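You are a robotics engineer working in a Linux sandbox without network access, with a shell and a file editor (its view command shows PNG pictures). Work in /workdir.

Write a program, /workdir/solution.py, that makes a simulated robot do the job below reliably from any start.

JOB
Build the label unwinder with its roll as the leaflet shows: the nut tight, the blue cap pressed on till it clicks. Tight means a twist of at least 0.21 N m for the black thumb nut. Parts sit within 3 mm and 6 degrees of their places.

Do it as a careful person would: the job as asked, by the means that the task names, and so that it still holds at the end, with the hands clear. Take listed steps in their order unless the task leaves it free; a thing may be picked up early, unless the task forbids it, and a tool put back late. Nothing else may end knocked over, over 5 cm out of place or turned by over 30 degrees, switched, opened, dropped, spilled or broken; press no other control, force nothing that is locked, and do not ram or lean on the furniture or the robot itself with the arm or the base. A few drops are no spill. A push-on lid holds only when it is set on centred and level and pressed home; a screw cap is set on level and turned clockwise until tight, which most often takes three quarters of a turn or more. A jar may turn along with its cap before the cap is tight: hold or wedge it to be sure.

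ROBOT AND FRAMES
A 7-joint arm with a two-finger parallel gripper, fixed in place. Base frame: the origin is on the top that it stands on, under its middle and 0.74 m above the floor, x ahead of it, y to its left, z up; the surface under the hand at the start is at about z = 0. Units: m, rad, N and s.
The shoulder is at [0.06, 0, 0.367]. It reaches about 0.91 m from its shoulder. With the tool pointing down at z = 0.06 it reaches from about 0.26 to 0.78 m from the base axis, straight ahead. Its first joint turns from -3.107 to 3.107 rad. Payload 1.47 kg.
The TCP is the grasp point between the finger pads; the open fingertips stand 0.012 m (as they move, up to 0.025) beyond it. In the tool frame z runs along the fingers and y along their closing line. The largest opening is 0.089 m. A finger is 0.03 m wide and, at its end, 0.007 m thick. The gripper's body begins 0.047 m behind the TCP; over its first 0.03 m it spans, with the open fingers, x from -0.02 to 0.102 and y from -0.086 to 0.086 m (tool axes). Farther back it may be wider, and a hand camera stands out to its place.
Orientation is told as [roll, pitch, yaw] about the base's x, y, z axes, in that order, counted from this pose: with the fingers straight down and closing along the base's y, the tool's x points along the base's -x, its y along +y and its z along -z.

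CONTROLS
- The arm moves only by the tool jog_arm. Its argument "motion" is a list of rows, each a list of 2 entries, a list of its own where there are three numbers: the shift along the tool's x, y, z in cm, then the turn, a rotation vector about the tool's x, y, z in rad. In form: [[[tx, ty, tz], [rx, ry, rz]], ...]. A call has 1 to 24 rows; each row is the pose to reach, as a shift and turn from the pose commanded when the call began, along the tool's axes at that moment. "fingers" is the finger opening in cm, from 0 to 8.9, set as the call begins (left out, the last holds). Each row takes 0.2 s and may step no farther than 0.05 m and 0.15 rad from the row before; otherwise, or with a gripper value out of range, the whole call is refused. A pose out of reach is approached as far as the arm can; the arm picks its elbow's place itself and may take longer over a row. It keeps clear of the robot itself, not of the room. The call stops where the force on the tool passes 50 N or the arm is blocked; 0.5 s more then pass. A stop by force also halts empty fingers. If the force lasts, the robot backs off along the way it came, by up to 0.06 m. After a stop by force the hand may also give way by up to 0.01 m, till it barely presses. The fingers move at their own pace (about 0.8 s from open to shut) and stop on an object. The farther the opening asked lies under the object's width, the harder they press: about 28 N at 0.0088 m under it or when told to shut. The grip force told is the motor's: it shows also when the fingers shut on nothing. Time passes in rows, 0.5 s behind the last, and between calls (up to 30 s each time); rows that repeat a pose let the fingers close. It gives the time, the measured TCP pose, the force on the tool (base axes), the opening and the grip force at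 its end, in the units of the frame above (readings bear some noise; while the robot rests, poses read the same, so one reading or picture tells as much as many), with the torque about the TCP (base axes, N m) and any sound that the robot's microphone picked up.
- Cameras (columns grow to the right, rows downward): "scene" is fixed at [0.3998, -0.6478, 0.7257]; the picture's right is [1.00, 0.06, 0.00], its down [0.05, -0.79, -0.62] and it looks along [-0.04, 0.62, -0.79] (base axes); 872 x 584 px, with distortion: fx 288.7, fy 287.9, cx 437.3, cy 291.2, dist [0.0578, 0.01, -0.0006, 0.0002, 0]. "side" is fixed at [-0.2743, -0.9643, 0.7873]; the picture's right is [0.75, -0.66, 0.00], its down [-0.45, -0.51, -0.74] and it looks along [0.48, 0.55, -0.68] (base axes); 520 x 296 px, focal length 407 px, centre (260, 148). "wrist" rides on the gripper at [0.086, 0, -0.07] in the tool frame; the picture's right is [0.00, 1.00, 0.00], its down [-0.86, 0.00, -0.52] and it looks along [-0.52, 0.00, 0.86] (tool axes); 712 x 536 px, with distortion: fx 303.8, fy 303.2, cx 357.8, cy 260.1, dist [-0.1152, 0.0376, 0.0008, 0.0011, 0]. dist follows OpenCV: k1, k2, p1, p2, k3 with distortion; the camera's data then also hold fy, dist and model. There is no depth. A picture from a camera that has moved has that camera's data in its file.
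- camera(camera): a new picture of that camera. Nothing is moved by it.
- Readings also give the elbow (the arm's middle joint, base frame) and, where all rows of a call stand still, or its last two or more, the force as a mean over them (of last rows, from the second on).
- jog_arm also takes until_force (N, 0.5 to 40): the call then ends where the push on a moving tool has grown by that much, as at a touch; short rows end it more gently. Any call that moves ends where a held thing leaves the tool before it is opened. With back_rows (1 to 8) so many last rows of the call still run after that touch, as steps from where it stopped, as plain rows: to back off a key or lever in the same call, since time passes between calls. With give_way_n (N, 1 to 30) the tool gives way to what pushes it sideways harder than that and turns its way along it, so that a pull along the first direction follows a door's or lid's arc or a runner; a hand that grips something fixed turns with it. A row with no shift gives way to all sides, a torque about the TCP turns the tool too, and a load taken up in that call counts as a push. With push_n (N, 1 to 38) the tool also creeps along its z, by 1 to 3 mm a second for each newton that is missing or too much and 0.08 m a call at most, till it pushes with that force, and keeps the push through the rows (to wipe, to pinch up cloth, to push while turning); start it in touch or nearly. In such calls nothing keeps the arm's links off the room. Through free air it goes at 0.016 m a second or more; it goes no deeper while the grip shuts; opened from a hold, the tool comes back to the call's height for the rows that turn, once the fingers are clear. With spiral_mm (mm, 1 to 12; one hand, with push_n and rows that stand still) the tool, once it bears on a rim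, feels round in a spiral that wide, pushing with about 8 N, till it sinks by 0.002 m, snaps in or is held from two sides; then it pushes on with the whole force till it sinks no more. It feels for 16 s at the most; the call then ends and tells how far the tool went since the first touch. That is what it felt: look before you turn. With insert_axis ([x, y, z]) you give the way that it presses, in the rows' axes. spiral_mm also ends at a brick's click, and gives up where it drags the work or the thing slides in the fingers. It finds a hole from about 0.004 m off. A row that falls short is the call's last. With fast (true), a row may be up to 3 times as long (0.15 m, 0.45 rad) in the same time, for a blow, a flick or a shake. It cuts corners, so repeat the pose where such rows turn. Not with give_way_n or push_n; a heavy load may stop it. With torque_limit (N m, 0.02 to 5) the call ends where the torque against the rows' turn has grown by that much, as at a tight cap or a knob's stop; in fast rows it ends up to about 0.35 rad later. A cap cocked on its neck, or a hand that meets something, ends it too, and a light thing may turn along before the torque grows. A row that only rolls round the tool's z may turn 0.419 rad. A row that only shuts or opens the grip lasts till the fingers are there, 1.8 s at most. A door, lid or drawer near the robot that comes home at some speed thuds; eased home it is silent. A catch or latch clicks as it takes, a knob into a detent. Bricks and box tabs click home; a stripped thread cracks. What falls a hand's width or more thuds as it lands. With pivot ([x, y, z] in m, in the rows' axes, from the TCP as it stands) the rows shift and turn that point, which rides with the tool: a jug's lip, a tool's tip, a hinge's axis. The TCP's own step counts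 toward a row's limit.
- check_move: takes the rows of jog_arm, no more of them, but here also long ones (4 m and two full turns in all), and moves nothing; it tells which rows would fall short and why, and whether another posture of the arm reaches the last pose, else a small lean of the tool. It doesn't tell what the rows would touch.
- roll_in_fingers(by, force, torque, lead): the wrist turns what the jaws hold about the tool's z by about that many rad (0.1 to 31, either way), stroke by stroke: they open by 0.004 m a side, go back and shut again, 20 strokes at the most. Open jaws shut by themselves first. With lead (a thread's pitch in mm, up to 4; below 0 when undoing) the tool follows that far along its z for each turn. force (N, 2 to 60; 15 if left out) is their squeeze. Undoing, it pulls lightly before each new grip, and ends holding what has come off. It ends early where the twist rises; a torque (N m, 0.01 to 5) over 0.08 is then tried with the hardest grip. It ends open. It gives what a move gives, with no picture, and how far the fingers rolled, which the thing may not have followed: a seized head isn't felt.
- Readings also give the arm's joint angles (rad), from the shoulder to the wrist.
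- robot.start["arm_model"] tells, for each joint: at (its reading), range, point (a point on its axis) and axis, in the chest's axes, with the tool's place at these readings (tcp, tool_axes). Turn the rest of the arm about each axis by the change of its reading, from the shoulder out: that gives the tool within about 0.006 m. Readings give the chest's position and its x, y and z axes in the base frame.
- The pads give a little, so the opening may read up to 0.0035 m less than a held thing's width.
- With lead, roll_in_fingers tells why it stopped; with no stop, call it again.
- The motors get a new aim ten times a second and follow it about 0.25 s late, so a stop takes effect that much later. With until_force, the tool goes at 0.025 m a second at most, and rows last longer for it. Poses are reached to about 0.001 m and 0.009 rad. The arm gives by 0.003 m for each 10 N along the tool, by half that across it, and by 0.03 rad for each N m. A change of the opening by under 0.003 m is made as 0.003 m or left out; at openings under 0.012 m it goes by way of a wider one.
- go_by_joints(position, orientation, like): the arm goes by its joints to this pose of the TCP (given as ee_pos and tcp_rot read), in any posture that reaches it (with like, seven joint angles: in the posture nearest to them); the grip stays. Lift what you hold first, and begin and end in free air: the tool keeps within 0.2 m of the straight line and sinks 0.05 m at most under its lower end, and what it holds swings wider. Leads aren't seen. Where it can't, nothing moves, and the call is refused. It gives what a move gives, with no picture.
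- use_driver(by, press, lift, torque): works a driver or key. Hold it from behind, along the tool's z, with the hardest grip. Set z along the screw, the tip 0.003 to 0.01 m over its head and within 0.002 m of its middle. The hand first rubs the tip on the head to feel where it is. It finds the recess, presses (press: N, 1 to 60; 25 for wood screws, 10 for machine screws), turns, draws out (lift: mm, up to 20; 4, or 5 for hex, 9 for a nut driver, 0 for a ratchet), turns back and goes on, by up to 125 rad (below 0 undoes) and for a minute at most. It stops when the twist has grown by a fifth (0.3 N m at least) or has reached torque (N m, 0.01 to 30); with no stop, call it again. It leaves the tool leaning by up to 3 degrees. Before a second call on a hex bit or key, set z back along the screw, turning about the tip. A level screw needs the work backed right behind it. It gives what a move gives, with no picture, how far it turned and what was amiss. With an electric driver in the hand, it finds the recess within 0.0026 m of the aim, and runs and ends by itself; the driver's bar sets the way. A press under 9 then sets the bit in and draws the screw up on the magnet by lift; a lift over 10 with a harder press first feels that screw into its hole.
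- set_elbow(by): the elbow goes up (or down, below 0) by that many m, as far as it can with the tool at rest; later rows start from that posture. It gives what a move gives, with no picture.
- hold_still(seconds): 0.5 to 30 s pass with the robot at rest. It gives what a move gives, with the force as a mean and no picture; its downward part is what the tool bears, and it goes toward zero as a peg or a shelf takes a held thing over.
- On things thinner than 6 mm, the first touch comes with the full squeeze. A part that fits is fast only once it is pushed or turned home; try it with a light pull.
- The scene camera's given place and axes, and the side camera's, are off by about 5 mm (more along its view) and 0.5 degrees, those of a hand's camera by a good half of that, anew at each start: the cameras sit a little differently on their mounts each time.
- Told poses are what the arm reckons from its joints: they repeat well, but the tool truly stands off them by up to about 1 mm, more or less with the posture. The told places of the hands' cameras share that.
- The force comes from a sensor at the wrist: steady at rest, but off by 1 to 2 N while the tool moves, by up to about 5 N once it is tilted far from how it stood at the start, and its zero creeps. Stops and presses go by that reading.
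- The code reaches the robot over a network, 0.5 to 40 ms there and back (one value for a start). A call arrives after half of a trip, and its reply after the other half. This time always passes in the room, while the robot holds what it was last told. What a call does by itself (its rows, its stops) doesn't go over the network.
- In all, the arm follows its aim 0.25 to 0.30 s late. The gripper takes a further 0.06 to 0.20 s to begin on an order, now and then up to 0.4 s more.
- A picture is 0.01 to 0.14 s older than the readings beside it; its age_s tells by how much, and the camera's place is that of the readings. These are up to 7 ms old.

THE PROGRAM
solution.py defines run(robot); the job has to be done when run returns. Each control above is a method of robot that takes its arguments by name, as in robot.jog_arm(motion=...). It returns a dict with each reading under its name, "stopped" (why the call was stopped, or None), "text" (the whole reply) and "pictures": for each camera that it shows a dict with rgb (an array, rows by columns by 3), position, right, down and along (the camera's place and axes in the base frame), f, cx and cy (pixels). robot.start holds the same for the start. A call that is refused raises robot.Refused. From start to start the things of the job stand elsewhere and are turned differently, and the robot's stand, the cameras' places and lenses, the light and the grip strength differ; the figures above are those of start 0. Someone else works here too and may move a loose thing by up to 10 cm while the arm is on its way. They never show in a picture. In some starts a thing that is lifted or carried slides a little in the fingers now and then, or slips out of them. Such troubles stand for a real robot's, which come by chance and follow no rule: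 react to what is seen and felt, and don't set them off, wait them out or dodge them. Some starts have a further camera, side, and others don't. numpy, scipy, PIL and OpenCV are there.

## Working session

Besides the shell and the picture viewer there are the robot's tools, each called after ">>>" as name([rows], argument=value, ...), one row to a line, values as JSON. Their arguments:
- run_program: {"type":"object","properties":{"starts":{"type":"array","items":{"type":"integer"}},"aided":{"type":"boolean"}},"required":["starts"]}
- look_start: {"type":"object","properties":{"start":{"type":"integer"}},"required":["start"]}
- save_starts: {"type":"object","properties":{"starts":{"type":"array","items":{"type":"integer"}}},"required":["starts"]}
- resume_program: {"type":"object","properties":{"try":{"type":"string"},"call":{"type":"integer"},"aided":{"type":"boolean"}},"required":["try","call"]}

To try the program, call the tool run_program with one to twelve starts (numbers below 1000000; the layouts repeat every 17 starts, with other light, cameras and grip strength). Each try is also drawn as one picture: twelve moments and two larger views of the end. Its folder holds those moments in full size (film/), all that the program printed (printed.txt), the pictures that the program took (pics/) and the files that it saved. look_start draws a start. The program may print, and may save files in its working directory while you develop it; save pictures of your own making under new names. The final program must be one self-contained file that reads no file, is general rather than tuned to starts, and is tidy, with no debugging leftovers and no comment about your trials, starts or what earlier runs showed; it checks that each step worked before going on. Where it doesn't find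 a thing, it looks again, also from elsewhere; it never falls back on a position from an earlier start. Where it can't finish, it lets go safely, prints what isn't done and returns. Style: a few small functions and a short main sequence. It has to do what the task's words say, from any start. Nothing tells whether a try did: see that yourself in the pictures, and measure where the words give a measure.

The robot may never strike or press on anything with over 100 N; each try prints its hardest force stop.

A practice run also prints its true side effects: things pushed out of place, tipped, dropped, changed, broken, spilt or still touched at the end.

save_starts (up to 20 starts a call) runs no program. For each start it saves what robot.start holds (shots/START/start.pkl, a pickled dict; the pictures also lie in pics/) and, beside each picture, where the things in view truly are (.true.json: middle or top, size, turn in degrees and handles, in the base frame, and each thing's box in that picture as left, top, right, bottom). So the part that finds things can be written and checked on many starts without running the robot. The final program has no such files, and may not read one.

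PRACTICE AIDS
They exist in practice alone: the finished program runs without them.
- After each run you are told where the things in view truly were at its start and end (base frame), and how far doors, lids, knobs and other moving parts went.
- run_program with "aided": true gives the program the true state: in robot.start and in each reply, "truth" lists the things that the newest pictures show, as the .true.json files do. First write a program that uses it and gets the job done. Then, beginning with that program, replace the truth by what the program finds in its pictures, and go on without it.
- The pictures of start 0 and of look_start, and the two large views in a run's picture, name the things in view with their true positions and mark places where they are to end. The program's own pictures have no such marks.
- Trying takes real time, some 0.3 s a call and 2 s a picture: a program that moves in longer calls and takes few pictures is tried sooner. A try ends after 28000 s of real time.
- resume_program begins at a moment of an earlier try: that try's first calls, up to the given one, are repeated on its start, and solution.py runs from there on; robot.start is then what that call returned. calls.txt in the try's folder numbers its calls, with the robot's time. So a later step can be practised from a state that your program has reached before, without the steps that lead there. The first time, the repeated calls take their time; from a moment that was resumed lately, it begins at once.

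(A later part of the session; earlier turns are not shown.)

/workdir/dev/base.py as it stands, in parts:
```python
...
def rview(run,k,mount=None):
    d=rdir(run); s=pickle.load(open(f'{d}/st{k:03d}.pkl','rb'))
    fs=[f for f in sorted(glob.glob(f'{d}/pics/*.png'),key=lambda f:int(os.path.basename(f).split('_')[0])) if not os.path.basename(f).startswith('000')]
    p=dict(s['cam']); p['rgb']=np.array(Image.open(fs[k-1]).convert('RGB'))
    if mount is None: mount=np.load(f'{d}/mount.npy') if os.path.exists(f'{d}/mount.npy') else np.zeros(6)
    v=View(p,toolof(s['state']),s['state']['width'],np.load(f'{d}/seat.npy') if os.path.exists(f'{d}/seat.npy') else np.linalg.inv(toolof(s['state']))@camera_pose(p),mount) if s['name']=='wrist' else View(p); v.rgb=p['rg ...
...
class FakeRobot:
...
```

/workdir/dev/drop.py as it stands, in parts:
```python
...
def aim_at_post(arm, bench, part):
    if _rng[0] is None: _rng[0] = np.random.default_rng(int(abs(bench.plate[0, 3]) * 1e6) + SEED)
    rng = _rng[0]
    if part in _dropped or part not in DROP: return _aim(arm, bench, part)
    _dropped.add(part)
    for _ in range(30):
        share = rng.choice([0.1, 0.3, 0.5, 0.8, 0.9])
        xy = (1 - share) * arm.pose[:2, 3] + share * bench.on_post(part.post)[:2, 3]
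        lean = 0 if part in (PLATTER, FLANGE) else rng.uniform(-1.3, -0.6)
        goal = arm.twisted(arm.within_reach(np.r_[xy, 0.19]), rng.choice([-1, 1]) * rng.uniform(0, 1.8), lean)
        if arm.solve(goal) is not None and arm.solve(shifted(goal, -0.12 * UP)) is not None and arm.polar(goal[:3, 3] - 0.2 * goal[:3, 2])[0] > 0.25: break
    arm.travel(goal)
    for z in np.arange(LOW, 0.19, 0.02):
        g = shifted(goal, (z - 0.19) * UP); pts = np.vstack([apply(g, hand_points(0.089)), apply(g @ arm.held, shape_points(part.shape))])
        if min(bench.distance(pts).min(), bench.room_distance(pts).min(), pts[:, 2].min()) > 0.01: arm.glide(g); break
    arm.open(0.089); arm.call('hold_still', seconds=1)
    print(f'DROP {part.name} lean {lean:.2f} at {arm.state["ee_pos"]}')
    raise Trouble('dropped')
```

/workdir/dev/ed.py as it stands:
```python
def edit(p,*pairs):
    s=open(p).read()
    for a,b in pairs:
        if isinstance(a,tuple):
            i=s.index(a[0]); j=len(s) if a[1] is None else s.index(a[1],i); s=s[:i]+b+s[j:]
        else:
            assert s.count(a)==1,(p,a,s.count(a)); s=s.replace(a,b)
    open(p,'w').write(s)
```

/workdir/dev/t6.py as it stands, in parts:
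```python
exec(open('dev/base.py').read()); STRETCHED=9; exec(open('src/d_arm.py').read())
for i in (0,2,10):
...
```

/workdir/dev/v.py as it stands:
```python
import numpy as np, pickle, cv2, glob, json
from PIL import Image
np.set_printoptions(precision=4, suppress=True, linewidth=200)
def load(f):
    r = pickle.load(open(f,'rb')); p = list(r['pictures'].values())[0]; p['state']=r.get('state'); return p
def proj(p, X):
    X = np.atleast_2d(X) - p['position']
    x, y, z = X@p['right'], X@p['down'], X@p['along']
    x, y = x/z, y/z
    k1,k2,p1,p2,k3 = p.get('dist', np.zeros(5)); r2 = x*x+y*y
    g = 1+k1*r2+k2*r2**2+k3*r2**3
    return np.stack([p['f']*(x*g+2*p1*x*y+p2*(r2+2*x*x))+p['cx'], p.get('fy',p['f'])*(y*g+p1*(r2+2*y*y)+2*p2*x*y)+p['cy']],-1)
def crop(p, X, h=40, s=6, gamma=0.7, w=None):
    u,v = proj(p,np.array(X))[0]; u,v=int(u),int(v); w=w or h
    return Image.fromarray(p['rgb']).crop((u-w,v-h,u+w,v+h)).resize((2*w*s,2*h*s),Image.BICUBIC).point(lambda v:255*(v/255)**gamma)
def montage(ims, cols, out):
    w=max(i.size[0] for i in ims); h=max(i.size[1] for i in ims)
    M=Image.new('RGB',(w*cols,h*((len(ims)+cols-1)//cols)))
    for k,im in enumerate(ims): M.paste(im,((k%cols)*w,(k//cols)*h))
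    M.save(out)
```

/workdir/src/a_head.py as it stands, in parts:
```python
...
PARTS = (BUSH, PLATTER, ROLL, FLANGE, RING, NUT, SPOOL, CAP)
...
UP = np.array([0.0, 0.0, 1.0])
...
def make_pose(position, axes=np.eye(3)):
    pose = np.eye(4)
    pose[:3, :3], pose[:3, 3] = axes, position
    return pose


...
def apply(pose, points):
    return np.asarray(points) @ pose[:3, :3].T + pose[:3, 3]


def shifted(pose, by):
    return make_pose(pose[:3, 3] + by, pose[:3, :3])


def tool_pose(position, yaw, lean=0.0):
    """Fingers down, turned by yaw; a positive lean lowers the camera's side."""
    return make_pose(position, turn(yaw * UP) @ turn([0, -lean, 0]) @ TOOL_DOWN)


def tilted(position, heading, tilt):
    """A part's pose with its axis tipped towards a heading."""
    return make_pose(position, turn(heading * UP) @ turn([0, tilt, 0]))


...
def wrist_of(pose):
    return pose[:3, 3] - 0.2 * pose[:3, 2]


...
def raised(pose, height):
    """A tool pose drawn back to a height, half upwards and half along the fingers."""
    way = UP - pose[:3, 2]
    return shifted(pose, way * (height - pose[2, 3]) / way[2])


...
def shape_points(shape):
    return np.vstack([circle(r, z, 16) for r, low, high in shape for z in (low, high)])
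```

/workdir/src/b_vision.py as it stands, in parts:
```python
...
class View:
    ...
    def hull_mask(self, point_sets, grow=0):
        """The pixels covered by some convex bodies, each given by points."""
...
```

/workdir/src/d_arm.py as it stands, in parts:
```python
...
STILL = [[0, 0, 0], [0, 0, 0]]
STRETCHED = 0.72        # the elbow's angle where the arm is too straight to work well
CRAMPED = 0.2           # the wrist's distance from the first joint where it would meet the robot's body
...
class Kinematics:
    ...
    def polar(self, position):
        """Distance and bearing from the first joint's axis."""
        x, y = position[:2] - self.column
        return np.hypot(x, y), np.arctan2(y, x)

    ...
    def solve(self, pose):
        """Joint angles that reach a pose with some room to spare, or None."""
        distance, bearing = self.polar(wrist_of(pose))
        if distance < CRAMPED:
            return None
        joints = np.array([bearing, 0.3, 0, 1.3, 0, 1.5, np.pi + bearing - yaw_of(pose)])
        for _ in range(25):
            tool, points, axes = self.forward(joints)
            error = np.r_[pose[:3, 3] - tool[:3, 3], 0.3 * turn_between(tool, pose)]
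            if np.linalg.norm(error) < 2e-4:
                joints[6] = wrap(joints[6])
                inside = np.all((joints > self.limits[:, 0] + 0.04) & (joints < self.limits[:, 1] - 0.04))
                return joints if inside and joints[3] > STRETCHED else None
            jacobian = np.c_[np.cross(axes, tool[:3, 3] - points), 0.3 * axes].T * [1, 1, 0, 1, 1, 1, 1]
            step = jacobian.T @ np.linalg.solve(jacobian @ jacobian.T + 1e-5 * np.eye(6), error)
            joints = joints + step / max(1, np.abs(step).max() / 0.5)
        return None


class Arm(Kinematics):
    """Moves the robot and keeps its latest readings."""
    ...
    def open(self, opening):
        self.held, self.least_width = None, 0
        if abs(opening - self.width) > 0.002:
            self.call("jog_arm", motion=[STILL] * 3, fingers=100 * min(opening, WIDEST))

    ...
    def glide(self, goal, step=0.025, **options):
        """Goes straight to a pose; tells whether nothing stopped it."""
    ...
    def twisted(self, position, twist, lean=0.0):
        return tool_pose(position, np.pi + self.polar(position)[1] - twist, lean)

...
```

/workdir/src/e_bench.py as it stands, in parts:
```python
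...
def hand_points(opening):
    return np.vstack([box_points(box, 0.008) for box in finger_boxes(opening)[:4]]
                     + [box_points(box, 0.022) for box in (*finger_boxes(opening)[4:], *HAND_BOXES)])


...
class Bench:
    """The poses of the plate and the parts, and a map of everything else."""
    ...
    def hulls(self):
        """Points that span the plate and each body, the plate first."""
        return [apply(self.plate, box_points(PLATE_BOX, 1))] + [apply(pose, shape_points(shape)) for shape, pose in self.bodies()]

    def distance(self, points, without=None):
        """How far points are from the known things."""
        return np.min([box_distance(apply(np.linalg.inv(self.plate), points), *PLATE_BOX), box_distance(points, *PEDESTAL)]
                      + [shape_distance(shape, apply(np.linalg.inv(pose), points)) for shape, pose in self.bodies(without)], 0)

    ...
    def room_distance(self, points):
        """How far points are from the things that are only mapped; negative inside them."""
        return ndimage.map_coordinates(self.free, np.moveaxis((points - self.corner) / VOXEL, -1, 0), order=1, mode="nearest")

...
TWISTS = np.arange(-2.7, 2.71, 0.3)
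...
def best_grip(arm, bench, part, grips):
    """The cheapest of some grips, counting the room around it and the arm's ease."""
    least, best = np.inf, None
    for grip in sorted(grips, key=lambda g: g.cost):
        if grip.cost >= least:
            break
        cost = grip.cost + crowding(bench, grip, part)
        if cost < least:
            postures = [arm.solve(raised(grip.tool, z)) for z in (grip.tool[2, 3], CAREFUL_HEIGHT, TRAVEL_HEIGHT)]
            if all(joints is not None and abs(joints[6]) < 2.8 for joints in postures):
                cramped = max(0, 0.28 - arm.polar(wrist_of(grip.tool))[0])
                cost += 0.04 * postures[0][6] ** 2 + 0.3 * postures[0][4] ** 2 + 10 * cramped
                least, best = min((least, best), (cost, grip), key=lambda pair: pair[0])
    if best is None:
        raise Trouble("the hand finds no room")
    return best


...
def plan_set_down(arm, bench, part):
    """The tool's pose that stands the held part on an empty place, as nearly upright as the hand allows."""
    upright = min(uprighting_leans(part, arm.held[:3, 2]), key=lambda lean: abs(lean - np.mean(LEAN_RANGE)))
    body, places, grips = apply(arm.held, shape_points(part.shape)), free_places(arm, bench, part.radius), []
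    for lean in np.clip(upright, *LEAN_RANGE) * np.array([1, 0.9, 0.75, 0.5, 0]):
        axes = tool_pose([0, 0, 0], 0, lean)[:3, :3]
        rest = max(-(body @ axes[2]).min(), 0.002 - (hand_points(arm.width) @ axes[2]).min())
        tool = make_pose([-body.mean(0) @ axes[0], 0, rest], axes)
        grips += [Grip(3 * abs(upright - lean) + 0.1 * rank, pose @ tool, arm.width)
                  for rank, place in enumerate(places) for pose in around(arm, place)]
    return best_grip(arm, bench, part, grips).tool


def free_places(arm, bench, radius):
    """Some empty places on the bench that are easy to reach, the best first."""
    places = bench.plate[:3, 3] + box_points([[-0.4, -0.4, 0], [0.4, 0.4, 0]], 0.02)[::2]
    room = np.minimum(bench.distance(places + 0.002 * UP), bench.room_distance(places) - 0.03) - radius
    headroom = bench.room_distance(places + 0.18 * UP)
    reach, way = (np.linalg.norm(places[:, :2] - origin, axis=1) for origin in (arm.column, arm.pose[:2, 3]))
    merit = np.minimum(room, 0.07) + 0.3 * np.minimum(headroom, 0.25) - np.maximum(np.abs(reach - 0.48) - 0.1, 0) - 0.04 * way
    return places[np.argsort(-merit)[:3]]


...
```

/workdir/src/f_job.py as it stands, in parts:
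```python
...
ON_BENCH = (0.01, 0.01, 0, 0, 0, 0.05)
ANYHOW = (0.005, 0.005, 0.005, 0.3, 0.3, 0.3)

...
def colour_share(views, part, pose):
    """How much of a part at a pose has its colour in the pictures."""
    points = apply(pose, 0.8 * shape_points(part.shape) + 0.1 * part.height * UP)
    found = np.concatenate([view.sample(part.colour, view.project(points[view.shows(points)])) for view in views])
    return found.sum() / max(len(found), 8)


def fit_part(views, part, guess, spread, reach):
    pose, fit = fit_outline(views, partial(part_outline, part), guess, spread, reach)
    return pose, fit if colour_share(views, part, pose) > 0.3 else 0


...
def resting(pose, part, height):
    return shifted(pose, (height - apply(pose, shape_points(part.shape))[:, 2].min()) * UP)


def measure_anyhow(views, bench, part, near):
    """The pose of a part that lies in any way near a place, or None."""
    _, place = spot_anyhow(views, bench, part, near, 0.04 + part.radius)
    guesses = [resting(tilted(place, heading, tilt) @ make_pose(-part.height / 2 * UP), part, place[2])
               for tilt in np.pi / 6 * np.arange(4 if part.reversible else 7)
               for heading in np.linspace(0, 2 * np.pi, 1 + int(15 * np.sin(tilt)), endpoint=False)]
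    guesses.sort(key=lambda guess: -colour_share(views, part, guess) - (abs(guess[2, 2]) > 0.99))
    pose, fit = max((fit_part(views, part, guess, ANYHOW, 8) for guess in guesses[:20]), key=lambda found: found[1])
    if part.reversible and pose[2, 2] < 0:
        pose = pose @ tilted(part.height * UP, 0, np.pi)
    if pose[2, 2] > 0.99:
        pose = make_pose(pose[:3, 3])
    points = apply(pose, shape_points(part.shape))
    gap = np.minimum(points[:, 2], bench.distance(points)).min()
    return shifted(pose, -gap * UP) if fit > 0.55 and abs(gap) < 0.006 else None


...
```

>>> run_program(starts=[2,6,9,16], aided=true)

```text
start 2: the program ran to its end; ended at 854 s after 443 calls; force stops 0; side effects: none; picture: runs/019_start2/film.png
truly, at the start (base frame, m): unwinder base middle [0.482, 0.081, 0.055], turned 35.0 degrees; green bush middle [0.583, 0.269, 0.006], turned 126.0 degrees; grey platter middle [0.682, 0.156, 0.014], turned -119.0 degrees; narrow label roll middle [0.328, -0.02, 0.02], turned 45.0 degrees; orange flange middle [0.547, -0.061, 0.013], turned 131.0 degrees; red brake ring middle [0.299, 0.221, 0.005], turned 10.0 degrees; guide spool middle [0.376, -0.093, 0.026], turned -97.0 degrees; black thumb nut middle [0.415, -0.179, 0.015], turned -167.0 degrees; blue end cap middle [0.353, 0.132, 0.009], turned 178.0 degrees; unwinder leaflet middle [0.701, -0.134, 0.133], turned -135.0 degrees
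truly, at the end (base frame, m): unwinder base middle [0.482, 0.081, 0.055], turned 35.0 degrees; green bush middle [0.453, 0.061, 0.02], turned 92.0 degrees; grey platter middle [0.453, 0.061, 0.04], turned -176.0 degrees; narrow label roll middle [0.453, 0.061, 0.05], turned 7.0 degrees; orange flange middle [0.452, 0.061, 0.075], turned -25.0 degrees; red brake ring middle [0.453, 0.061, 0.093], turned 36.0 degrees; guide spool middle [0.543, 0.124, 0.048], turned -134.0 degrees; black thumb nut middle [0.453, 0.061, 0.112], turned -25.0 degrees; blue end cap middle [0.543, 0.124, 0.084], turned -48.0 degrees; unwinder leaflet middle [0.702, -0.134, 0.133], turned -135.0 degrees; green bottle middle [0.714, 0.332, 0.044], turned -10.0 degrees; pink bottle middle [0.665, 0.382, 0.044], turned -85.0 degrees; orange bottle middle [0.764, 0.382, 0.044], turned -35.0 degrees; purple bottle middle [0.813, 0.332, 0.044], turned 40.0 degrees; green bottle middle [0.714, 0.431, 0.044], turned -110.0 degrees
DROP green bush lean -0.86 at [0.542, 0.2058, 0.0697]
Trouble with the green bush: dropped.
DROP red brake ring lean -0.84 at [0.3126, 0.2038, 0.0696]
Trouble with the red brake ring: dropped.
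DROP black thumb nut lean -0.65 at [0.4479, 0.0373, 0.15]
Trouble with the black thumb nut: dropped.
The nut bears a twist of 0.38 N m.
DROP blue end cap lean -0.73 at [0.3696, 0.1302, 0.0695]
Trouble with the blue end cap: dropped.
Trouble with the blue end cap: it is not where it was seen.
Trouble with the blue end cap: it is not where it was seen.
The cap has clicked.
The unwinder is built.

start 6: the program ran to its end; ended at 1081 s after 633 calls; force stops 1, the hardest at 50 N; side effects: unwinder cap on the floor; picture: runs/019_start6/film.png
truly, at the start (base frame, m): unwinder base middle [0.188, -0.379, 0.055], turned 166.0 degrees; green bush middle [0.464, -0.388, 0.006], turned -171.0 degrees; grey platter middle [0.395, -0.152, 0.014], turned -66.0 degrees; narrow label roll middle [0.334, -0.528, 0.02], turned -146.0 degrees; orange flange middle [0.384, -0.333, 0.013], turned -84.0 degrees; red brake ring middle [0.453, -0.52, 0.005], turned -3.0 degrees; guide spool middle [0.364, -0.411, 0.026], turned 179.0 degrees; black thumb nut middle [0.233, -0.674, 0.015], turned -2.0 degrees; blue end cap middle [0.008, -0.651, 0.009], turned 166.0 degrees; green bottle middle [0.27, -0.06, 0.044], turned 35.0 degrees; purple bottle middle [0.34, 0.01, 0.044], turned 85.0 degrees; unwinder leaflet middle [0.605, -0.42, 0.133], turned -89.0 degrees; orange bottle middle [0.27, 0.01, 0.044], turned 10.0 degrees; pink bottle middle [0.2, -0.06, 0.044], turned -40.0 degrees
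truly, at the end (base frame, m): unwinder base middle [0.176, -0.382, 0.055], turned 163.0 degrees; green bush middle [0.21, -0.392, 0.02], turned -83.0 degrees; grey platter middle [0.21, -0.392, 0.04], turned -143.0 degrees; narrow label roll middle [0.21, -0.391, 0.05], turned 176.0 degrees; orange flange middle [0.21, -0.391, 0.075], turned -142.0 degrees; red brake ring middle [0.21, -0.392, 0.093], turned -60.0 degrees; guide spool middle [0.104, -0.361, 0.048], turned 132.0 degrees; black thumb nut middle [0.21, -0.391, 0.112], turned -90.0 degrees; green bottle middle [0.27, -0.06, 0.044], turned 35.0 degrees; pink bottle middle [0.2, -0.06, 0.044], turned -40.0 degrees; orange bottle middle [0.27, 0.01, 0.044], turned 10.0 degrees; green bottle middle [0.2, 0.01, 0.044], turned -65.0 degrees; purple bottle middle [0.34, 0.01, 0.044], turned 85.0 degrees; purple bottle middle [0.27, 0.08, 0.044], turned -15.0 degrees; orange bottle middle [0.2, 0.08, 0.044], turned -90.0 degrees; pink bottle middle [0.34, 0.08, 0.044], turned 60.0 degrees
DROP green bush lean -0.67 at [0.2478, -0.3879, 0.122]
Trouble with the green bush: dropped.
DROP red brake ring lean -1.11 at [0.4297, -0.5067, 0.0695]
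Trouble with the red brake ring: dropped.
DROP black thumb nut lean -0.90 at [0.2272, -0.5889, 0.0694]
Trouble with the black thumb nut: dropped.
The nut bears a twist of 0.33 N m.
DROP blue end cap lean -1.18 at [0.0384, -0.5628, 0.1899]
Trouble with the blue end cap: dropped.
Trouble with the blue end cap: it is nowhere to be seen.
Trouble with the blue end cap: it is nowhere to be seen.
Trouble with the blue end cap: it is nowhere to be seen.
Trouble with the blue end cap: it is nowhere to be seen.
Trouble with the blue end cap: it is nowhere to be seen.
Stopped: the blue end cap could not be put on. Not done: blue end cap

start 9: the program ran to its end; ended at 478 s after 338 calls; force stops 0; side effects: none; picture: runs/019_start9/film.png
truly, at the start (base frame, m): unwinder base middle [0.275, -0.46, 0.055], turned -78.0 degrees; green bush middle [0.394, -0.364, 0.006], turned -94.0 degrees; grey platter middle [0.327, -0.271, 0.014], turned -98.0 degrees; narrow label roll middle [0.269, -0.699, 0.02], turned 92.0 degrees; orange flange middle [0.121, -0.436, 0.013], turned -85.0 degrees; red brake ring middle [0.084, -0.359, 0.005], turned 175.0 degrees; guide spool middle [0.372, -0.695, 0.026], turned -140.0 degrees; black thumb nut middle [0.405, -0.456, 0.015], turned 28.0 degrees; blue end cap middle [0.151, -0.598, 0.009], turned -121.0 degrees; unwinder leaflet middle [0.593, -0.435, 0.133], turned -85.0 degrees; green bottle middle [0.27, -0.11, 0.044], turned 35.0 degrees; pink bottle middle [0.2, -0.11, 0.044], turned -40.0 degrees; purple bottle middle [0.34, -0.04, 0.044], turned 85.0 degrees; orange bottle middle [0.27, -0.04, 0.044], turned 10.0 degrees
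truly, at the end (base frame, m): unwinder base middle [0.275, -0.46, 0.055], turned -78.0 degrees; green bush middle [0.267, -0.426, 0.02], turned -129.0 degrees; grey platter middle [0.267, -0.426, 0.04], turned -48.0 degrees; narrow label roll middle [0.268, -0.426, 0.05], turned 170.0 degrees; orange flange middle [0.268, -0.426, 0.075], turned 2.0 degrees; red brake ring middle [0.267, -0.426, 0.093], turned 51.0 degrees; guide spool middle [0.372, -0.695, 0.026], turned -140.0 degrees; black thumb nut middle [0.141, -0.493, 0.015], turned 20.0 degrees; blue end cap middle [0.151, -0.598, 0.009], turned -121.0 degrees; pink bottle middle [0.2, -0.11, 0.044], turned -40.0 degrees; green bottle middle [0.27, -0.11, 0.044], turned 35.0 degrees; green bottle middle [0.2, -0.04, 0.044], turned -65.0 degrees; orange bottle middle [0.27, -0.04, 0.044], turned 10.0 degrees; purple bottle middle [0.34, -0.04, 0.044], turned 85.0 degrees; orange bottle middle [0.2, 0.03, 0.044], turned -90.0 degrees
DROP green bush lean -0.75 at [0.3545, -0.3806, 0.0697]
Trouble with the green bush: dropped.
DROP red brake ring lean -1.23 at [0.1383, -0.3782, 0.1103]
Trouble with the red brake ring: dropped.
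DROP black thumb nut lean -0.99 at [0.2935, -0.4317, 0.1496]
Trouble with the black thumb nut: dropped.
Trouble with the black thumb nut: the hand did not get where it should (out of reach).
Trouble with the black thumb nut: the hand did not get where it should (out of reach).
Trouble with the black thumb nut: the hand did not get where it should (out of reach).
Trouble with the black thumb nut: the hand did not get where it should (out of reach).
Trouble with the black thumb nut: the hand did not get where it should (out of reach).
Stopped: the black thumb nut could not be put on. Not done: black thumb nut, guide spool, blue end cap

start 16: the program ran to its end; ended at 854 s after 443 calls; force stops 0; side effects: none; picture: runs/019_start16/film.png
truly, at the start (base frame, m): unwinder base middle [0.187, -0.487, 0.055], turned -38.0 degrees; green bush middle [0.178, -0.262, 0.006], turned -120.0 degrees; grey platter middle [0.419, -0.252, 0.014], turned -73.0 degrees; narrow label roll middle [0.185, -0.697, 0.02], turned -116.0 degrees; orange flange middle [0.372, -0.38, 0.013], turned 15.0 degrees; red brake ring middle [0.424, -0.489, 0.005], turned 9.0 degrees; guide spool middle [0.218, -0.774, 0.026], turned 154.0 degrees; black thumb nut middle [0.353, -0.5, 0.015], turned -28.0 degrees; blue end cap middle [0.352, -0.648, 0.009], turned -151.0 degrees
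truly, at the end (base frame, m): unwinder base middle [0.187, -0.487, 0.055], turned -38.0 degrees; green bush middle [0.159, -0.465, 0.02], turned -112.0 degrees; grey platter middle [0.16, -0.466, 0.04], turned -132.0 degrees; narrow label roll middle [0.16, -0.465, 0.05], turned -166.0 degrees; orange flange middle [0.159, -0.465, 0.075], turned -64.0 degrees; red brake ring middle [0.159, -0.466, 0.093], turned 140.0 degrees; guide spool middle [0.245, -0.534, 0.048], turned 110.0 degrees; black thumb nut middle [0.159, -0.465, 0.112], turned -88.0 degrees; blue end cap middle [0.245, -0.534, 0.084], turned 113.0 degrees; unwinder leaflet middle [0.604, -0.464, 0.133], turned -89.0 degrees
DROP green bush lean -1.20 at [0.1698, -0.3638, 0.0696]
Trouble with the green bush: dropped.
DROP red brake ring lean -0.66 at [0.3448, -0.4819, 0.0702]
Trouble with the red brake ring: dropped.
DROP black thumb nut lean -1.00 at [0.1981, -0.4738, 0.13]
Trouble with the black thumb nut: dropped.
The nut bears a twist of 0.33 N m.
DROP blue end cap lean -0.67 at [0.2795, -0.4265, 0.0699]
Trouble with the blue end cap: dropped.
The cap has clicked.
The unwinder is built.
```

```bash
cd /workdir; ./lg 019_start6 | grep -B4 -A3 "50 N\|passed\|force on the tool \(rose\|pass\|exce\)" | grep -v " fit" | cut -c1-250 | head -20; ./lg 019_start6 | grep "stopped" | grep -v "as much as was asked\|it sank" | cut -c1-250| head; echo; W=220 ./lk 019_start9 | awk '/DROP black/{f=1} f' | grep -v "fingers" | head -16; for s in 2 6 9 16; do grep -h "measure_anyhow" runs/019_start$s/log.txt | grep -v "None" | sed -E 's/ measure_anyhow //; s/\[ *[-0-9. ]*\] tilt/tilt/; s/yaw [-0-9.]* //; s/\([0-9.]*s\)//' ; done | cut -c1-150
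```

```text
 #26 {m: 7} t=38.1 p=[0.4633,-0.3893,0.1997] r=[0.003,0.0,-0.023] F=[-0.5,0.2,0.0] w=0.0235 g=23.6 
 #27 go_by {} t=39.6 p=[0.3543,-0.3863,0.2002] r=[-0.002,0.337,0.885] F=[-0.3,0.7,0.1] w=0.0235 g=23.5 
 #28 go_by {} t=42.1 p=[0.245,-0.3836,0.2001] r=[-0.004,0.674,1.742] F=[1.3,-0.1,0.9] Tz=-0.14 w=0.0235 g=23.3 
 #29 {m: 3,until_force: 8} t=43.3 p=[0.2465,-0.387,0.19] r=[-0.003,0.673,1.744] F=[1.1,0.4,0.7] Tz=-0.12 w=0.0235 g=23.2 
 #30 {m: 4} t=44.6 p=[0.2458,-0.3889,0.1212] r=[-0.003,0.673,1.744] F=[1.3,0.1,1.0] Tz=-0.14 w=0.0235 g=23.0 stopped in row 4: the force on the tool passed its limit at 50 N (the readings are from af 
 #31 {m: 3,fingers: 8.9} t=46.6 p=[0.2478,-0.3879,0.122] r=[-0.002,0.675,1.747] F=[4.1,2.1,2.7] Tz=-0.22 w=0.088 g=0.0 
 #32 hold_ {seconds: 1} t=48.1 p=[0.2478,-0.3879,0.122] r=[-0.002,0.675,1.747] F=[4.3,2.1,2.6] Tz=-0.23 w=0.088 g=0.1 
DROP green bush lean -0.67 at [0.2478,-0.3879,0.122]
 #30 {m: 4} t=44.6 p=[0.2458,-0.3889,0.1212] r=[-0.003,0.673,1.744] F=[1.3,0.1,1.0] Tz=-0.14 w=0.0235 g=23.0 stopped in row 4: the force on the tool passed its limit at 50 N (the readings are from af 

DROP black thumb nut lean -0.99 at [0.2935,-0.4317,0.1496]
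Trouble with the black thumb nut: dropped.
 #220 {m: 3} p=[0.3147,-0.4147,0.1999] r=[0.003,0.983,0.651] w=0.0888 
 measure_anyhow black thumb nut [ 378.5 -509.5 29. ] tilt 179.8 yaw -178.3 truth [([0.379,-0.51,0.015],180,-77.0)] mid [ 0.3785 -0.5095 0.0145] 
 #240 {m: 4} p=[0.3664,-0.5197,0.125] r=[0.0,-0.405,0.672] w=0.0487 
 #241 {m: 11,uf: 8} p=[0.3748,-0.512,0.0728] r=[0.0,-0.403,0.672] w=0.0487 
 #243 {m: 9,uf: 8} p=[0.3821,-0.5069,0.033] r=[0.0,-0.403,0.672] w=0.0487 
 #245 {m: 2,uf: 7} p=[0.3819,-0.5068,0.0451] r=[0.0,-0.403,0.672] w=0.0304 
 #246 {m: 7} p=[0.3572,-0.5271,0.2004] r=[0.0,-0.403,0.67] w=0.0304 
 #252 go_by_joints {} [0.1195,-0.4523,0.2] [0.0,1.08,1.7016] REFUSED it found no way there; nothing moved
 #253 {m: 4} p=[0.1194,-0.4526,0.2005] r=[-0.009,1.082,1.693] w=0.0304 
 #254 {m: 3} p=[0.1188,-0.4457,0.1994] r=[-0.009,1.081,1.691] w=0.0304 [: row 1 (row 1: joint 1,5 at its end (1 is at the shoulder); short by 0.017 m and 0.0 rad)]
 #255 {m: 3} p=[0.1187,-0.4441,0.1994] r=[-0.009,1.081,1.693] w=0.0304 [: row 1 (row 1: joint 1,5 at its end (1 is at the shoulder); short by 0.02 m and 0.0 rad)]
 #256 {m: 3} p=[0.1187,-0.4435,0.1982] r=[-0.009,1.081,1.691] w=0.0304 [: row 1 (row 1: joint 1,5 at its end (1 is at the shoulder); short by 0.02 m and 0.0 rad)]
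 #257 {m: 3} p=[0.1195,-0.4426,0.1979] r=[-0.009,1.081,1.693] w=0.0304 [: row 1 (row 1: joint 1,5 at its end (1 is at the shoulder); short by 0.02 m and 0.0 rad)]
 #258 {m: 3} p=[0.1186,-0.4419,0.1969] r=[-0.011,1.081,1.691] w=0.0304 [: row 1 (row 1: joint 1,5 at its end (1 is at the shoulder); short by 0.02 m and 0.0 rad)]
green bush tilt 0.0 truth [([0.568, 0.195, 0.006], 0, 172.0)] mid [0.567  0.1943 0.006 ] 
red brake ring tilt 0.0 truth [([0.405, 0.211, 0.005], 0, 108.0)] mid [0.4035 0.2103 0.005 ] 
black thumb nut tilt 91.1 truth [([0.527, -0.108, 0.015], 90, 176.0)] mid [ 0.5267 -0.1086  0.016 ] 
black thumb nut tilt 77.6 truth [([0.43, 0.232, 0.014], 76, 60.0)] mid [0.4285 0.2306 0.0147] 
black thumb nut tilt 0.0 truth [([0.432, 0.227, 0.015], 0, 66.0)] mid [0.4305 0.2262 0.0145] 
blue end cap tilt 21.4 truth [([0.437, 0.163, 0.009], 88, -103.0)] mid [0.4365 0.1628 0.0111] 
blue end cap tilt 56.2 truth [([0.437, 0.163, 0.009], 88, -103.0)] mid [0.437  0.1625 0.0122] 
blue end cap tilt 103.6 truth [([0.437, 0.163, 0.009], 88, -103.0)] mid [0.4362 0.1627 0.01  ] 
blue end cap tilt 0.0 truth [([0.412, 0.218, 0.009], 0, 35.0)] mid [0.4103 0.2177 0.0084] 
green bush tilt 0.0 truth [([0.234, -0.417, 0.02], 0, -45.0)] mid [ 0.2343 -0.4171  0.02  ] 
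red brake ring tilt 0.0 truth [([0.446, -0.556, 0.005], 180, -117.0)] mid [ 0.4467 -0.5557  0.005 ] 
black thumb nut tilt 179.6 truth [([0.167, -0.55, 0.015], 180, -41.0)] mid [ 0.1667 -0.5495  0.0146] 
black thumb nut tilt 77.1 truth [([0.163, -0.559, 0.014], 77, -73.0)] mid [ 0.1628 -0.5584  0.0146] 
black thumb nut tilt 0.0 truth [([0.147, -0.567, 0.015], 0, -50.0)] mid [ 0.1472 -0.567   0.0145] 
green bush tilt 0.0 truth [([0.394, -0.429, 0.006], 180, 153.0)] mid [ 0.3931 -0.4288  0.006 ] 
red brake ring tilt 0.0 truth [([0.134, -0.306, 0.005], 180, -29.0)] mid [ 0.1336 -0.3062  0.005 ] 
black thumb nut tilt 179.8 truth [([0.379, -0.51, 0.015], 180, -77.0)] mid [ 0.3785 -0.5095  0.0145] 
green bush tilt 0.0 truth [([0.116, -0.354, 0.006], 0, -35.0)] mid [ 0.1162 -0.3538  0.006 ] 
red brake ring tilt 0.0 truth [([0.371, -0.466, 0.005], 0, 162.0)] mid [ 0.3711 -0.4662  0.005 ] 
black thumb nut tilt 179.2 truth [([0.277, -0.52, 0.029], 180, 149.0)] mid [ 0.2769 -0.5205  0.0287] 
black thumb nut tilt 79.3 truth [([0.307, -0.39, 0.014], 77, 10.0)] mid [ 0.3064 -0.3906  0.0149] 
black thumb nut tilt 77.1 truth [([0.311, -0.382, 0.014], 77, 28.0)] mid [ 0.3111 -0.3818  0.0147] 
blue end cap tilt 0.0 truth [([0.309, -0.378, 0.009], 0, 178.0)] mid [ 0.309  -0.3779  0.0084] 
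```

```bash
cd /workdir; grep "#24[6-9] \|#25[0-4] " runs/019_start9/log.txt | sed -E 's/F=.* q=/q=/' | cut -c1-170; python3 - <<'E'
exec(open('dev/base.py').read())
np.set_printoptions(precision=2,suppress=True)
arm=Arm(FakeRobot(9)); print(arm.limits.T)
for p,yaw,lean in (([0.1195,-0.4523,0.2],1.7016,-1.08),([0.1195,-0.4523,0.2],1.7016,-0.72),([0.1195,-0.42,0.2],1.7016,-1.08),([0.1195,-0.39,0.125],1.7016,-1.08),([0.1195,-0.33,0.03],1.7016,-1.08)):
    T=tool_pose(np.array(p),yaw,lean); print(T[:3,2],arm.solve(T))
E
cat > dev/anyhow.py <<'E'
exec(open('dev/base.py').read())
np.set_printoptions(precision=3,suppress=True)
def cases(pat,names=None):
    for d in sorted(glob.glob('runs/'+pat)):
        for f in sorted(glob.glob(d+'/look*.pkl')):
            L=pickle.load(open(f,'rb')); N={p.name:p for p in PARTS}; part=N[L['part']]
            if names and part.name.split()[-1] not in names: continue
            run=os.path.basename(d); tr=[t for k in L['pics'] for t in (pickle.load(open(f'{d}/st{k:03d}.pkl','rb'))['truth'] or []) if part.name.split()[-1] in t['name']]
            if len(tr)<2 or np.linalg.norm(np.array(tr[0]['centre'])-tr[-1]['centre'])>0.002: continue
            t=tr[-1]; c=np.array(t['centre'])
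            if np.linalg.norm((c-L['middle'])[:2])>0.08: continue
            b=Bench(); b.plate=L['plate']; b.loose={N[n]:v for n,v in L['loose'].items()}; b.mounted={N[n]:v for n,v in L['mounted'].items()}
            vs=[rview(run,i) for i in L['pics']]
            for view in vs:
                plate = view.hull_mask(b.hulls()[:1], grow=1)
                if plate.any(): view.masks[part.colour] &= ~plate | (np.abs(np.log((view.image + 4) / (np.median(view.image[plate], 0) + 4))).max(2) > 0.3)
                view.masks["ground"] |= view.hull_mask(b.hulls(), grow=3) & ~view.masks[part.colour]
            yield run,L['pics'][0],vs,b,part,t
if __name__=='__main__':
    for run,k,vs,b,part,t in cases(sys.argv[1],sys.argv[2:]):
        t0=time.time(); P=measure_anyhow(vs,b,part,np.array(t['centre']))
        print(run,k,part.name.split()[-1],'true tilt',t['tilt'],'got',None if P is None else (round(np.degrees(np.arccos(np.clip(P[2,2],-1,1)))),'head',round(np.degrees(np.arctan2(P[1,2],P[0,2]))),((apply(P,part.height/2*UP)-t['centre'])*1000).round(1)),round(time.time()-t0,1))
E
python3 dev/anyhow.py '019_start2' cap; python3 - <<'E'
import pickle
L=pickle.load(open('/workdir/runs/019_start2/'+sorted(__import__('os').listdir('/workdir/runs/019_start2'))[-30],'rb')); print([t for t in L['truth'] if 'cap' in t['name']])
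E
```

```text
  #246 jog_a {'motion': 7} t=387.5 p=[0.3572, -0.5271, 0.2004] r=[0.0, -0.403, 0.67] q=[-0.   1.1]  
  #247 pic 54 wrist
  #248 go_by {} t=389.4 p=[0.3099, -0.5122, 0.1997] r=[0.002, -0.101, 0.894] q=[0. 1.]  
  #249 go_by {} t=390.7 p=[0.262, -0.4967, 0.2001] r=[0.0, 0.19, 1.108] q=[-0.1  1. ]  
  #250 go_by {} t=392.2 p=[0.2141, -0.482, 0.1997] r=[-0.005, 0.483, 1.311] q=[-0.1  1.4]  
  #251 go_by {} t=394.5 p=[0.1673, -0.4669, 0.2002] r=[0.005, 0.78, 1.513] q=[-0.   2.5]  
  #252 go_by_joints {} [0.11953911127407606, -0.4523672723189472, 0.2] [0.0, 1.08, 1.7016254302894234] REFUSED it found no way there; nothing moved
  #253 jog_a {'motion': 4} t=397.2 p=[0.1194, -0.4526, 0.2005] r=[-0.009, 1.082, 1.693] q=[1.5 2.5]  
  #254 jog_a {'motion': 3} t=398.0 p=[0.1188, -0.4457, 0.1994] r=[-0.009, 1.081, 1.691] q=[1.5 2.8]  ['out of reach, approached as far as the arm can: row 1 (row 1: joint
[[-3.05 -2.02 -3.05 -0.05 -3.05 -1.66 -3.05]
 [ 3.05  2.06  3.05  3.16  3.05  3.11  3.05]]
[ 0.12 -0.87 -0.47] [-1.44  0.49  0.    2.82 -0.   -1.25 -0.  ]
[ 0.09 -0.65 -0.75] [-1.44  0.11  0.    2.81 -0.   -0.5   0.  ]
[ 0.12 -0.87 -0.47] [-1.42  0.49  0.    2.91  0.02 -1.34  0.01]
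[ 0.12 -0.87 -0.47] None
[ 0.12 -0.87 -0.47] None
019_start2 80 cap true tilt 88 got (21, 'head', 40, array([-0.5, -0.1,  2.1])) 0.7
019_start2 84 cap true tilt 88 got (26, 'head', 43, array([-0.7, -0.5,  2.5])) 0.7
019_start2 88 cap true tilt 88 got (70, 'head', 156, array([-1.5,  0.4,  2.3])) 0.7
019_start2 94 cap true tilt 0 got (0, 'head', 0, array([-0.9, -1.3, -0.6])) 0.7
[{'name': 'blue end cap', 'centre': [0.353, 0.132, 0.009], 'size': [0.018, 0.018, 0.017], 'yaw': 178.0, 'tilt': 0, 'foot_top_z': [0.0, 0.017]}]
```

```bash
cd /workdir; python3 - <<'E'
exec(open('dev/ed.py').read())
edit('src/d_arm.py',
('return joints if inside and joints[3] > STRETCHED else None','return joints if inside and joints[3] > STRETCHED[0] and joints[5] > STRETCHED[1] else None'),
("STRETCHED = 0.72        # the elbow's angle where the arm is too straight to work well","STRETCHED = (0.72, 0.35)    # the angles of elbow and wrist where they are too straight to work well"))
edit('src/e_bench.py',('0.3 * postures[0][4] ** 2','0.1 * postures[0][4] ** 2'))
edit('src/f_job.py',
(('    guesses = [resting(tilted(place, heading','    if part.reversible and pose'),'''    guesses = [resting(tilted(place, heading, tilt) @ make_pose(-part.height / 2 * UP), part, place[2])
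               for tilt in np.pi / 6 * np.arange(4 if part.reversible else 7)
               for heading in np.linspace(0, 2 * np.pi, 1 + int(15 * np.sin(tilt)), endpoint=False)]
    guesses.sort(key=lambda guess: -colour_share(views, part, guess))
    level = [fit_part(views, part, guess, LEVEL, 6) for guess in guesses if abs(guess[2, 2] - round(guess[2, 2])) < 0.01]
    aslant = [fit_part(views, part, guess, ANYHOW, 8) for guess in guesses[:16]]
    pose, fit = max(level + [(pose, fit - 0.1) for pose, fit in aslant], key=lambda found: found[1])
'''),
('ANYHOW = (','LEVEL = (0.005, 0.005, 0, 0, 0, 0.3)\nANYHOW = ('),
('if fit > 0.55 and abs(gap)','if fit > 0.5 and abs(gap)'))
exec(open('dev/base.py').read())
np.set_printoptions(precision=2,suppress=True)
arm=Arm(FakeRobot(9))
for lean in (-1.08,0.55):
  for r in (0.3,0.38,0.45,0.52,0.6,0.68):
    s=''
    for tw in TWISTS:
        T=arm.twisted(np.array([0.06+r,0,0.03]),tw,lean); ps=[arm.solve(raised(T,z)) for z in (0.03,0.125,0.2)]
        s+= '  .  ' if any(p is None or abs(p[6])>2.8 for p in ps) else f'{0.04*ps[0][6]**2+0.1*ps[0][4]**2+10*max(0,0.28-arm.polar(wrist_of(T))[0]):4.1f} '
    print(lean,r,s)
E
python3 dev/anyhow.py '01[69]_*' cap nut bush ring roll spool platter flange | awk '{$1=substr($1,5); print}' | sed 's/array//; s/true tilt//' | cut -c1-100 | paste - - | column -t -s$'\t'
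```

```text
-1.08 0.3   .    .    .    .    .    .    .    .    .    .    .    .    .    .    .    .    .    .    .  
-1.08 0.38   .    .    .    .    .    .    .    .    .    .    .    .    .    .    .    .    .    .    .  
-1.08 0.45   .    .   0.3  0.4   .    .    .    .    .    .    .    .    .    .    .   0.4  0.3   .    .  
-1.08 0.52   .    .    .   0.3  0.4  0.5   .    .    .    .    .    .    .   0.5  0.4  0.3   .    .    .  
-1.08 0.6   .    .    .    .   0.4  0.4  0.6   .    .    .    .    .   0.6  0.4  0.4   .    .    .    .  
-1.08 0.68   .    .    .    .    .   0.4  0.5  0.7   .    .    .   0.7  0.5  0.4   .    .    .    .    .  
0.55 0.3   .   0.9  0.5  0.2  0.1  0.1  0.0  0.0  0.0  0.0  0.0  0.0  0.0  0.1  0.1  0.2  0.5  0.9   .  
0.55 0.38   .   0.4  0.3  0.2  0.1  0.1  0.0  0.0  0.0  0.0  0.0  0.0  0.0  0.1  0.1  0.2  0.3  0.4   .  
0.55 0.45   .   0.4  0.2  0.1  0.1  0.0  0.0  0.0  0.0  0.0  0.0  0.0  0.0  0.0  0.1  0.1  0.2  0.4   .  
0.55 0.52   .   0.3  0.2  0.1  0.1  0.0  0.0  0.0  0.0  0.0  0.0  0.0  0.0  0.0  0.1  0.1  0.2  0.3   .  
0.55 0.6   .   0.2  0.2  0.1  0.1  0.0   .    .    .    .    .    .    .   0.0  0.1  0.1  0.2  0.2   .  
0.55 0.68   .   0.2  0.1  0.1   .    .    .    .    .    .    .    .    .    .    .   0.1  0.1  0.2   .  bash: column: command not found
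```

```bash
cd /workdir; python3 - <<'E'
exec(open('dev/ed.py').read())
edit('src/e_bench.py',('np.maximum(np.abs(reach - 0.48) - 0.1, 0) - 0.04 * way','0.6 * np.maximum(np.abs(reach - 0.52) - 0.05, 0) - 0.04 * way'),
('places[np.argsort(-merit)[:3]]','places[np.argsort(-merit)[:12:2]]'),('0.1 * rank','0.05 * rank'))
E
python3 dev/anyhow.py '01[69]_*' cap nut bush ring roll spool platter flange | awk '{$1=substr($1,5); print}' | sed "s/array//; s/true tilt//; s/'head', //; s/start//; s/[][()]//g" | cut -c1-100 | paste - - 
```

```text
12 10 bush  0 got 0, 0,  0.7, -0.1, 0.  0.8	12 19 platter  57 got 121, -90,  0. , -19.5, -11.2 1.7
12 27 platter  61 got 60, 90, 0.1, 0.3, 0.2 1.7	12 35 platter  65 got 64, 90,  0. , 0.1, -0.2 1.7
12 43 platter  69 got 68, 90,  0.3, -0.2, 0.2 1.6	12 51 platter  73 got 73, 90, 0.4, 0.1, 1.4 1.7
19 10 bush  180 got 0, 0, 1.3, 0.2, 0.  0.9	19 19 platter  10 got 10, 34,  1.5, 0.6, -0.7 1.7
19 29 roll  0 got 0, 0, 1.3, 0.4, 0.  1.1	19 44 flange  180 got 180, -11,  0.8, -0.7, 0.  1.8
19 49 flange  180 got 180, -13,  1.2, -0.5, 0.  1.8	19 54 flange  180 got 180, -10,  1. , -0.7, 0.  1.9
19 59 flange  180 got 180, -11,  1.5, -0.9, 0.  1.8	19 64 flange  180 got 180, -5,  0.9, -0.7, 0.  1.8
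5 11 bush  0 got 0, 0, -0.4, 0.4, 0.  0.8	5 20 platter  0 got 0, 0,  0.7, 0.3, -0.5 1.5
5 29 roll  90 got 90, 119, -0.2, 0.2, 0.3 1.1	5 47 flange  10 got 10, 3,  0.1, 0.4, -0.1 1.9
5 59 ring  0 got 0, 0,  0.4, 0.5, -0.  0.9	5 68 nut  79 got 79, -76, -0.2, -0.2, 0.9 1.6
5 74 nut  0 got 0, 0, -0.2, -0.1, -0.5 1.5	5 83 spool  0 got 0, 0,  0.1, -0.1, 0.  1.6
5 88 spool  0 got 0, 0,  0.1, -0. , 0.  1.5	5 93 spool  0 got 0, 0, -0.1, -0.1, 0.  1.5
5 98 spool  0 got 0, 0, 0.1, 0. , 0.  1.5	5 103 spool  0 got 0, 0,  0.1, -0.1, 0.  1.5
16 10 bush  0 got 0, 0, 0.6, 0.4, 0.  0.8	16 31 ring  0 got 0, 0, 0.4, 0. , 0.  0.8
16 43 nut  180 got 180, 1, -0.1, -0.5, -0.5 1.6	16 52 nut  77 got 79, -57, -0.5, -0.5, 0.9 1.5
16 61 nut  77 got 77, 124, 0.1, 0.2, 0.7 1.5	16 83 cap  0 got 0, 0,  0.2, -0. , -0.6 1.0
2 13 bush  0 got 0, 0, -0.8, -0.8, 0.  0.8	2 37 ring  0 got 0, 0, -1.5, -0.4, 0.  0.9
2 49 nut  90 got 90, -93, -0.6, 0.4, 0.8 1.5	2 55 nut  76 got 77, -60, -1.5, -1.4, 0.7 1.5
2 64 nut  0 got 0, 0, -1.2, -0.8, -0.5 1.4	2 80 cap  88 got 90, 167, -1.4, -0. , 0.  1.0
2 84 cap  88 got 90, 172, -1.3, -0.4, 0.  1.0	2 88 cap  88 got 90, 153, -0.9, -0.1, 0.  1.1
2 94 cap  0 got 0, 0, -0.9, -1.3, -0.6 1.1	6 10 bush  0 got 0, 0,  0.2, -0.5, 0.  0.8
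6 42 ring  180 got 0, 0, 0.7, 0.2, 0.  0.8	6 51 nut  180 got 180, -3, -0.3, 0.5, -0.5 1.5
6 60 nut  77 got 77, -169, -0.2, 0.6, 0.8 1.5	6 69 nut  0 got 0, 0,  0.4, -0. , -0.5 1.5
9 13 bush  180 got 0, 0, -0.9, 0.6, 0.  0.8	9 37 ring  180 got 0, 0, -0.5, 0.1, 0.  0.8
9 49 nut  180 got 180, 1, -0.4, 0.5, -0.5 1.5	
```

```bash
cd /workdir; python3 - <<'E'
exec(open('dev/ed.py').read())
edit('dev/drop.py',
(('    for z in np.arange(LOW','    arm.open(0.089)'),'''    best = goal
    for z in np.arange(0.19, LOW - 0.001, -0.02):
        g = shifted(goal, (z - 0.19) * UP); pts = np.vstack([apply(g, hand_points(0.089)), apply(g, hand_points(arm.width)), apply(g @ arm.held, shape_points(part.shape))])
        if min(bench.distance(pts).min(), bench.room_distance(pts).min(), pts[:, 2].min()) < 0.01 or arm.solve(g) is None: break
        best = g
    arm.glide(best)
'''),
('for _ in range(30):','for _ in range(200):'),
('rng.uniform(-1.3, -0.6)','rng.uniform(-1.1, -0.5)'),('[0.1, 0.3, 0.5, 0.8, 0.9]','[0.3, 0.5, 0.6, 0.7, 0.8, 0.9]'))
E
./mk drop 3 0.09 "PLATTER, FLANGE, NUT, SPOOL, CAP"
```

```text
1424 solution.py
```

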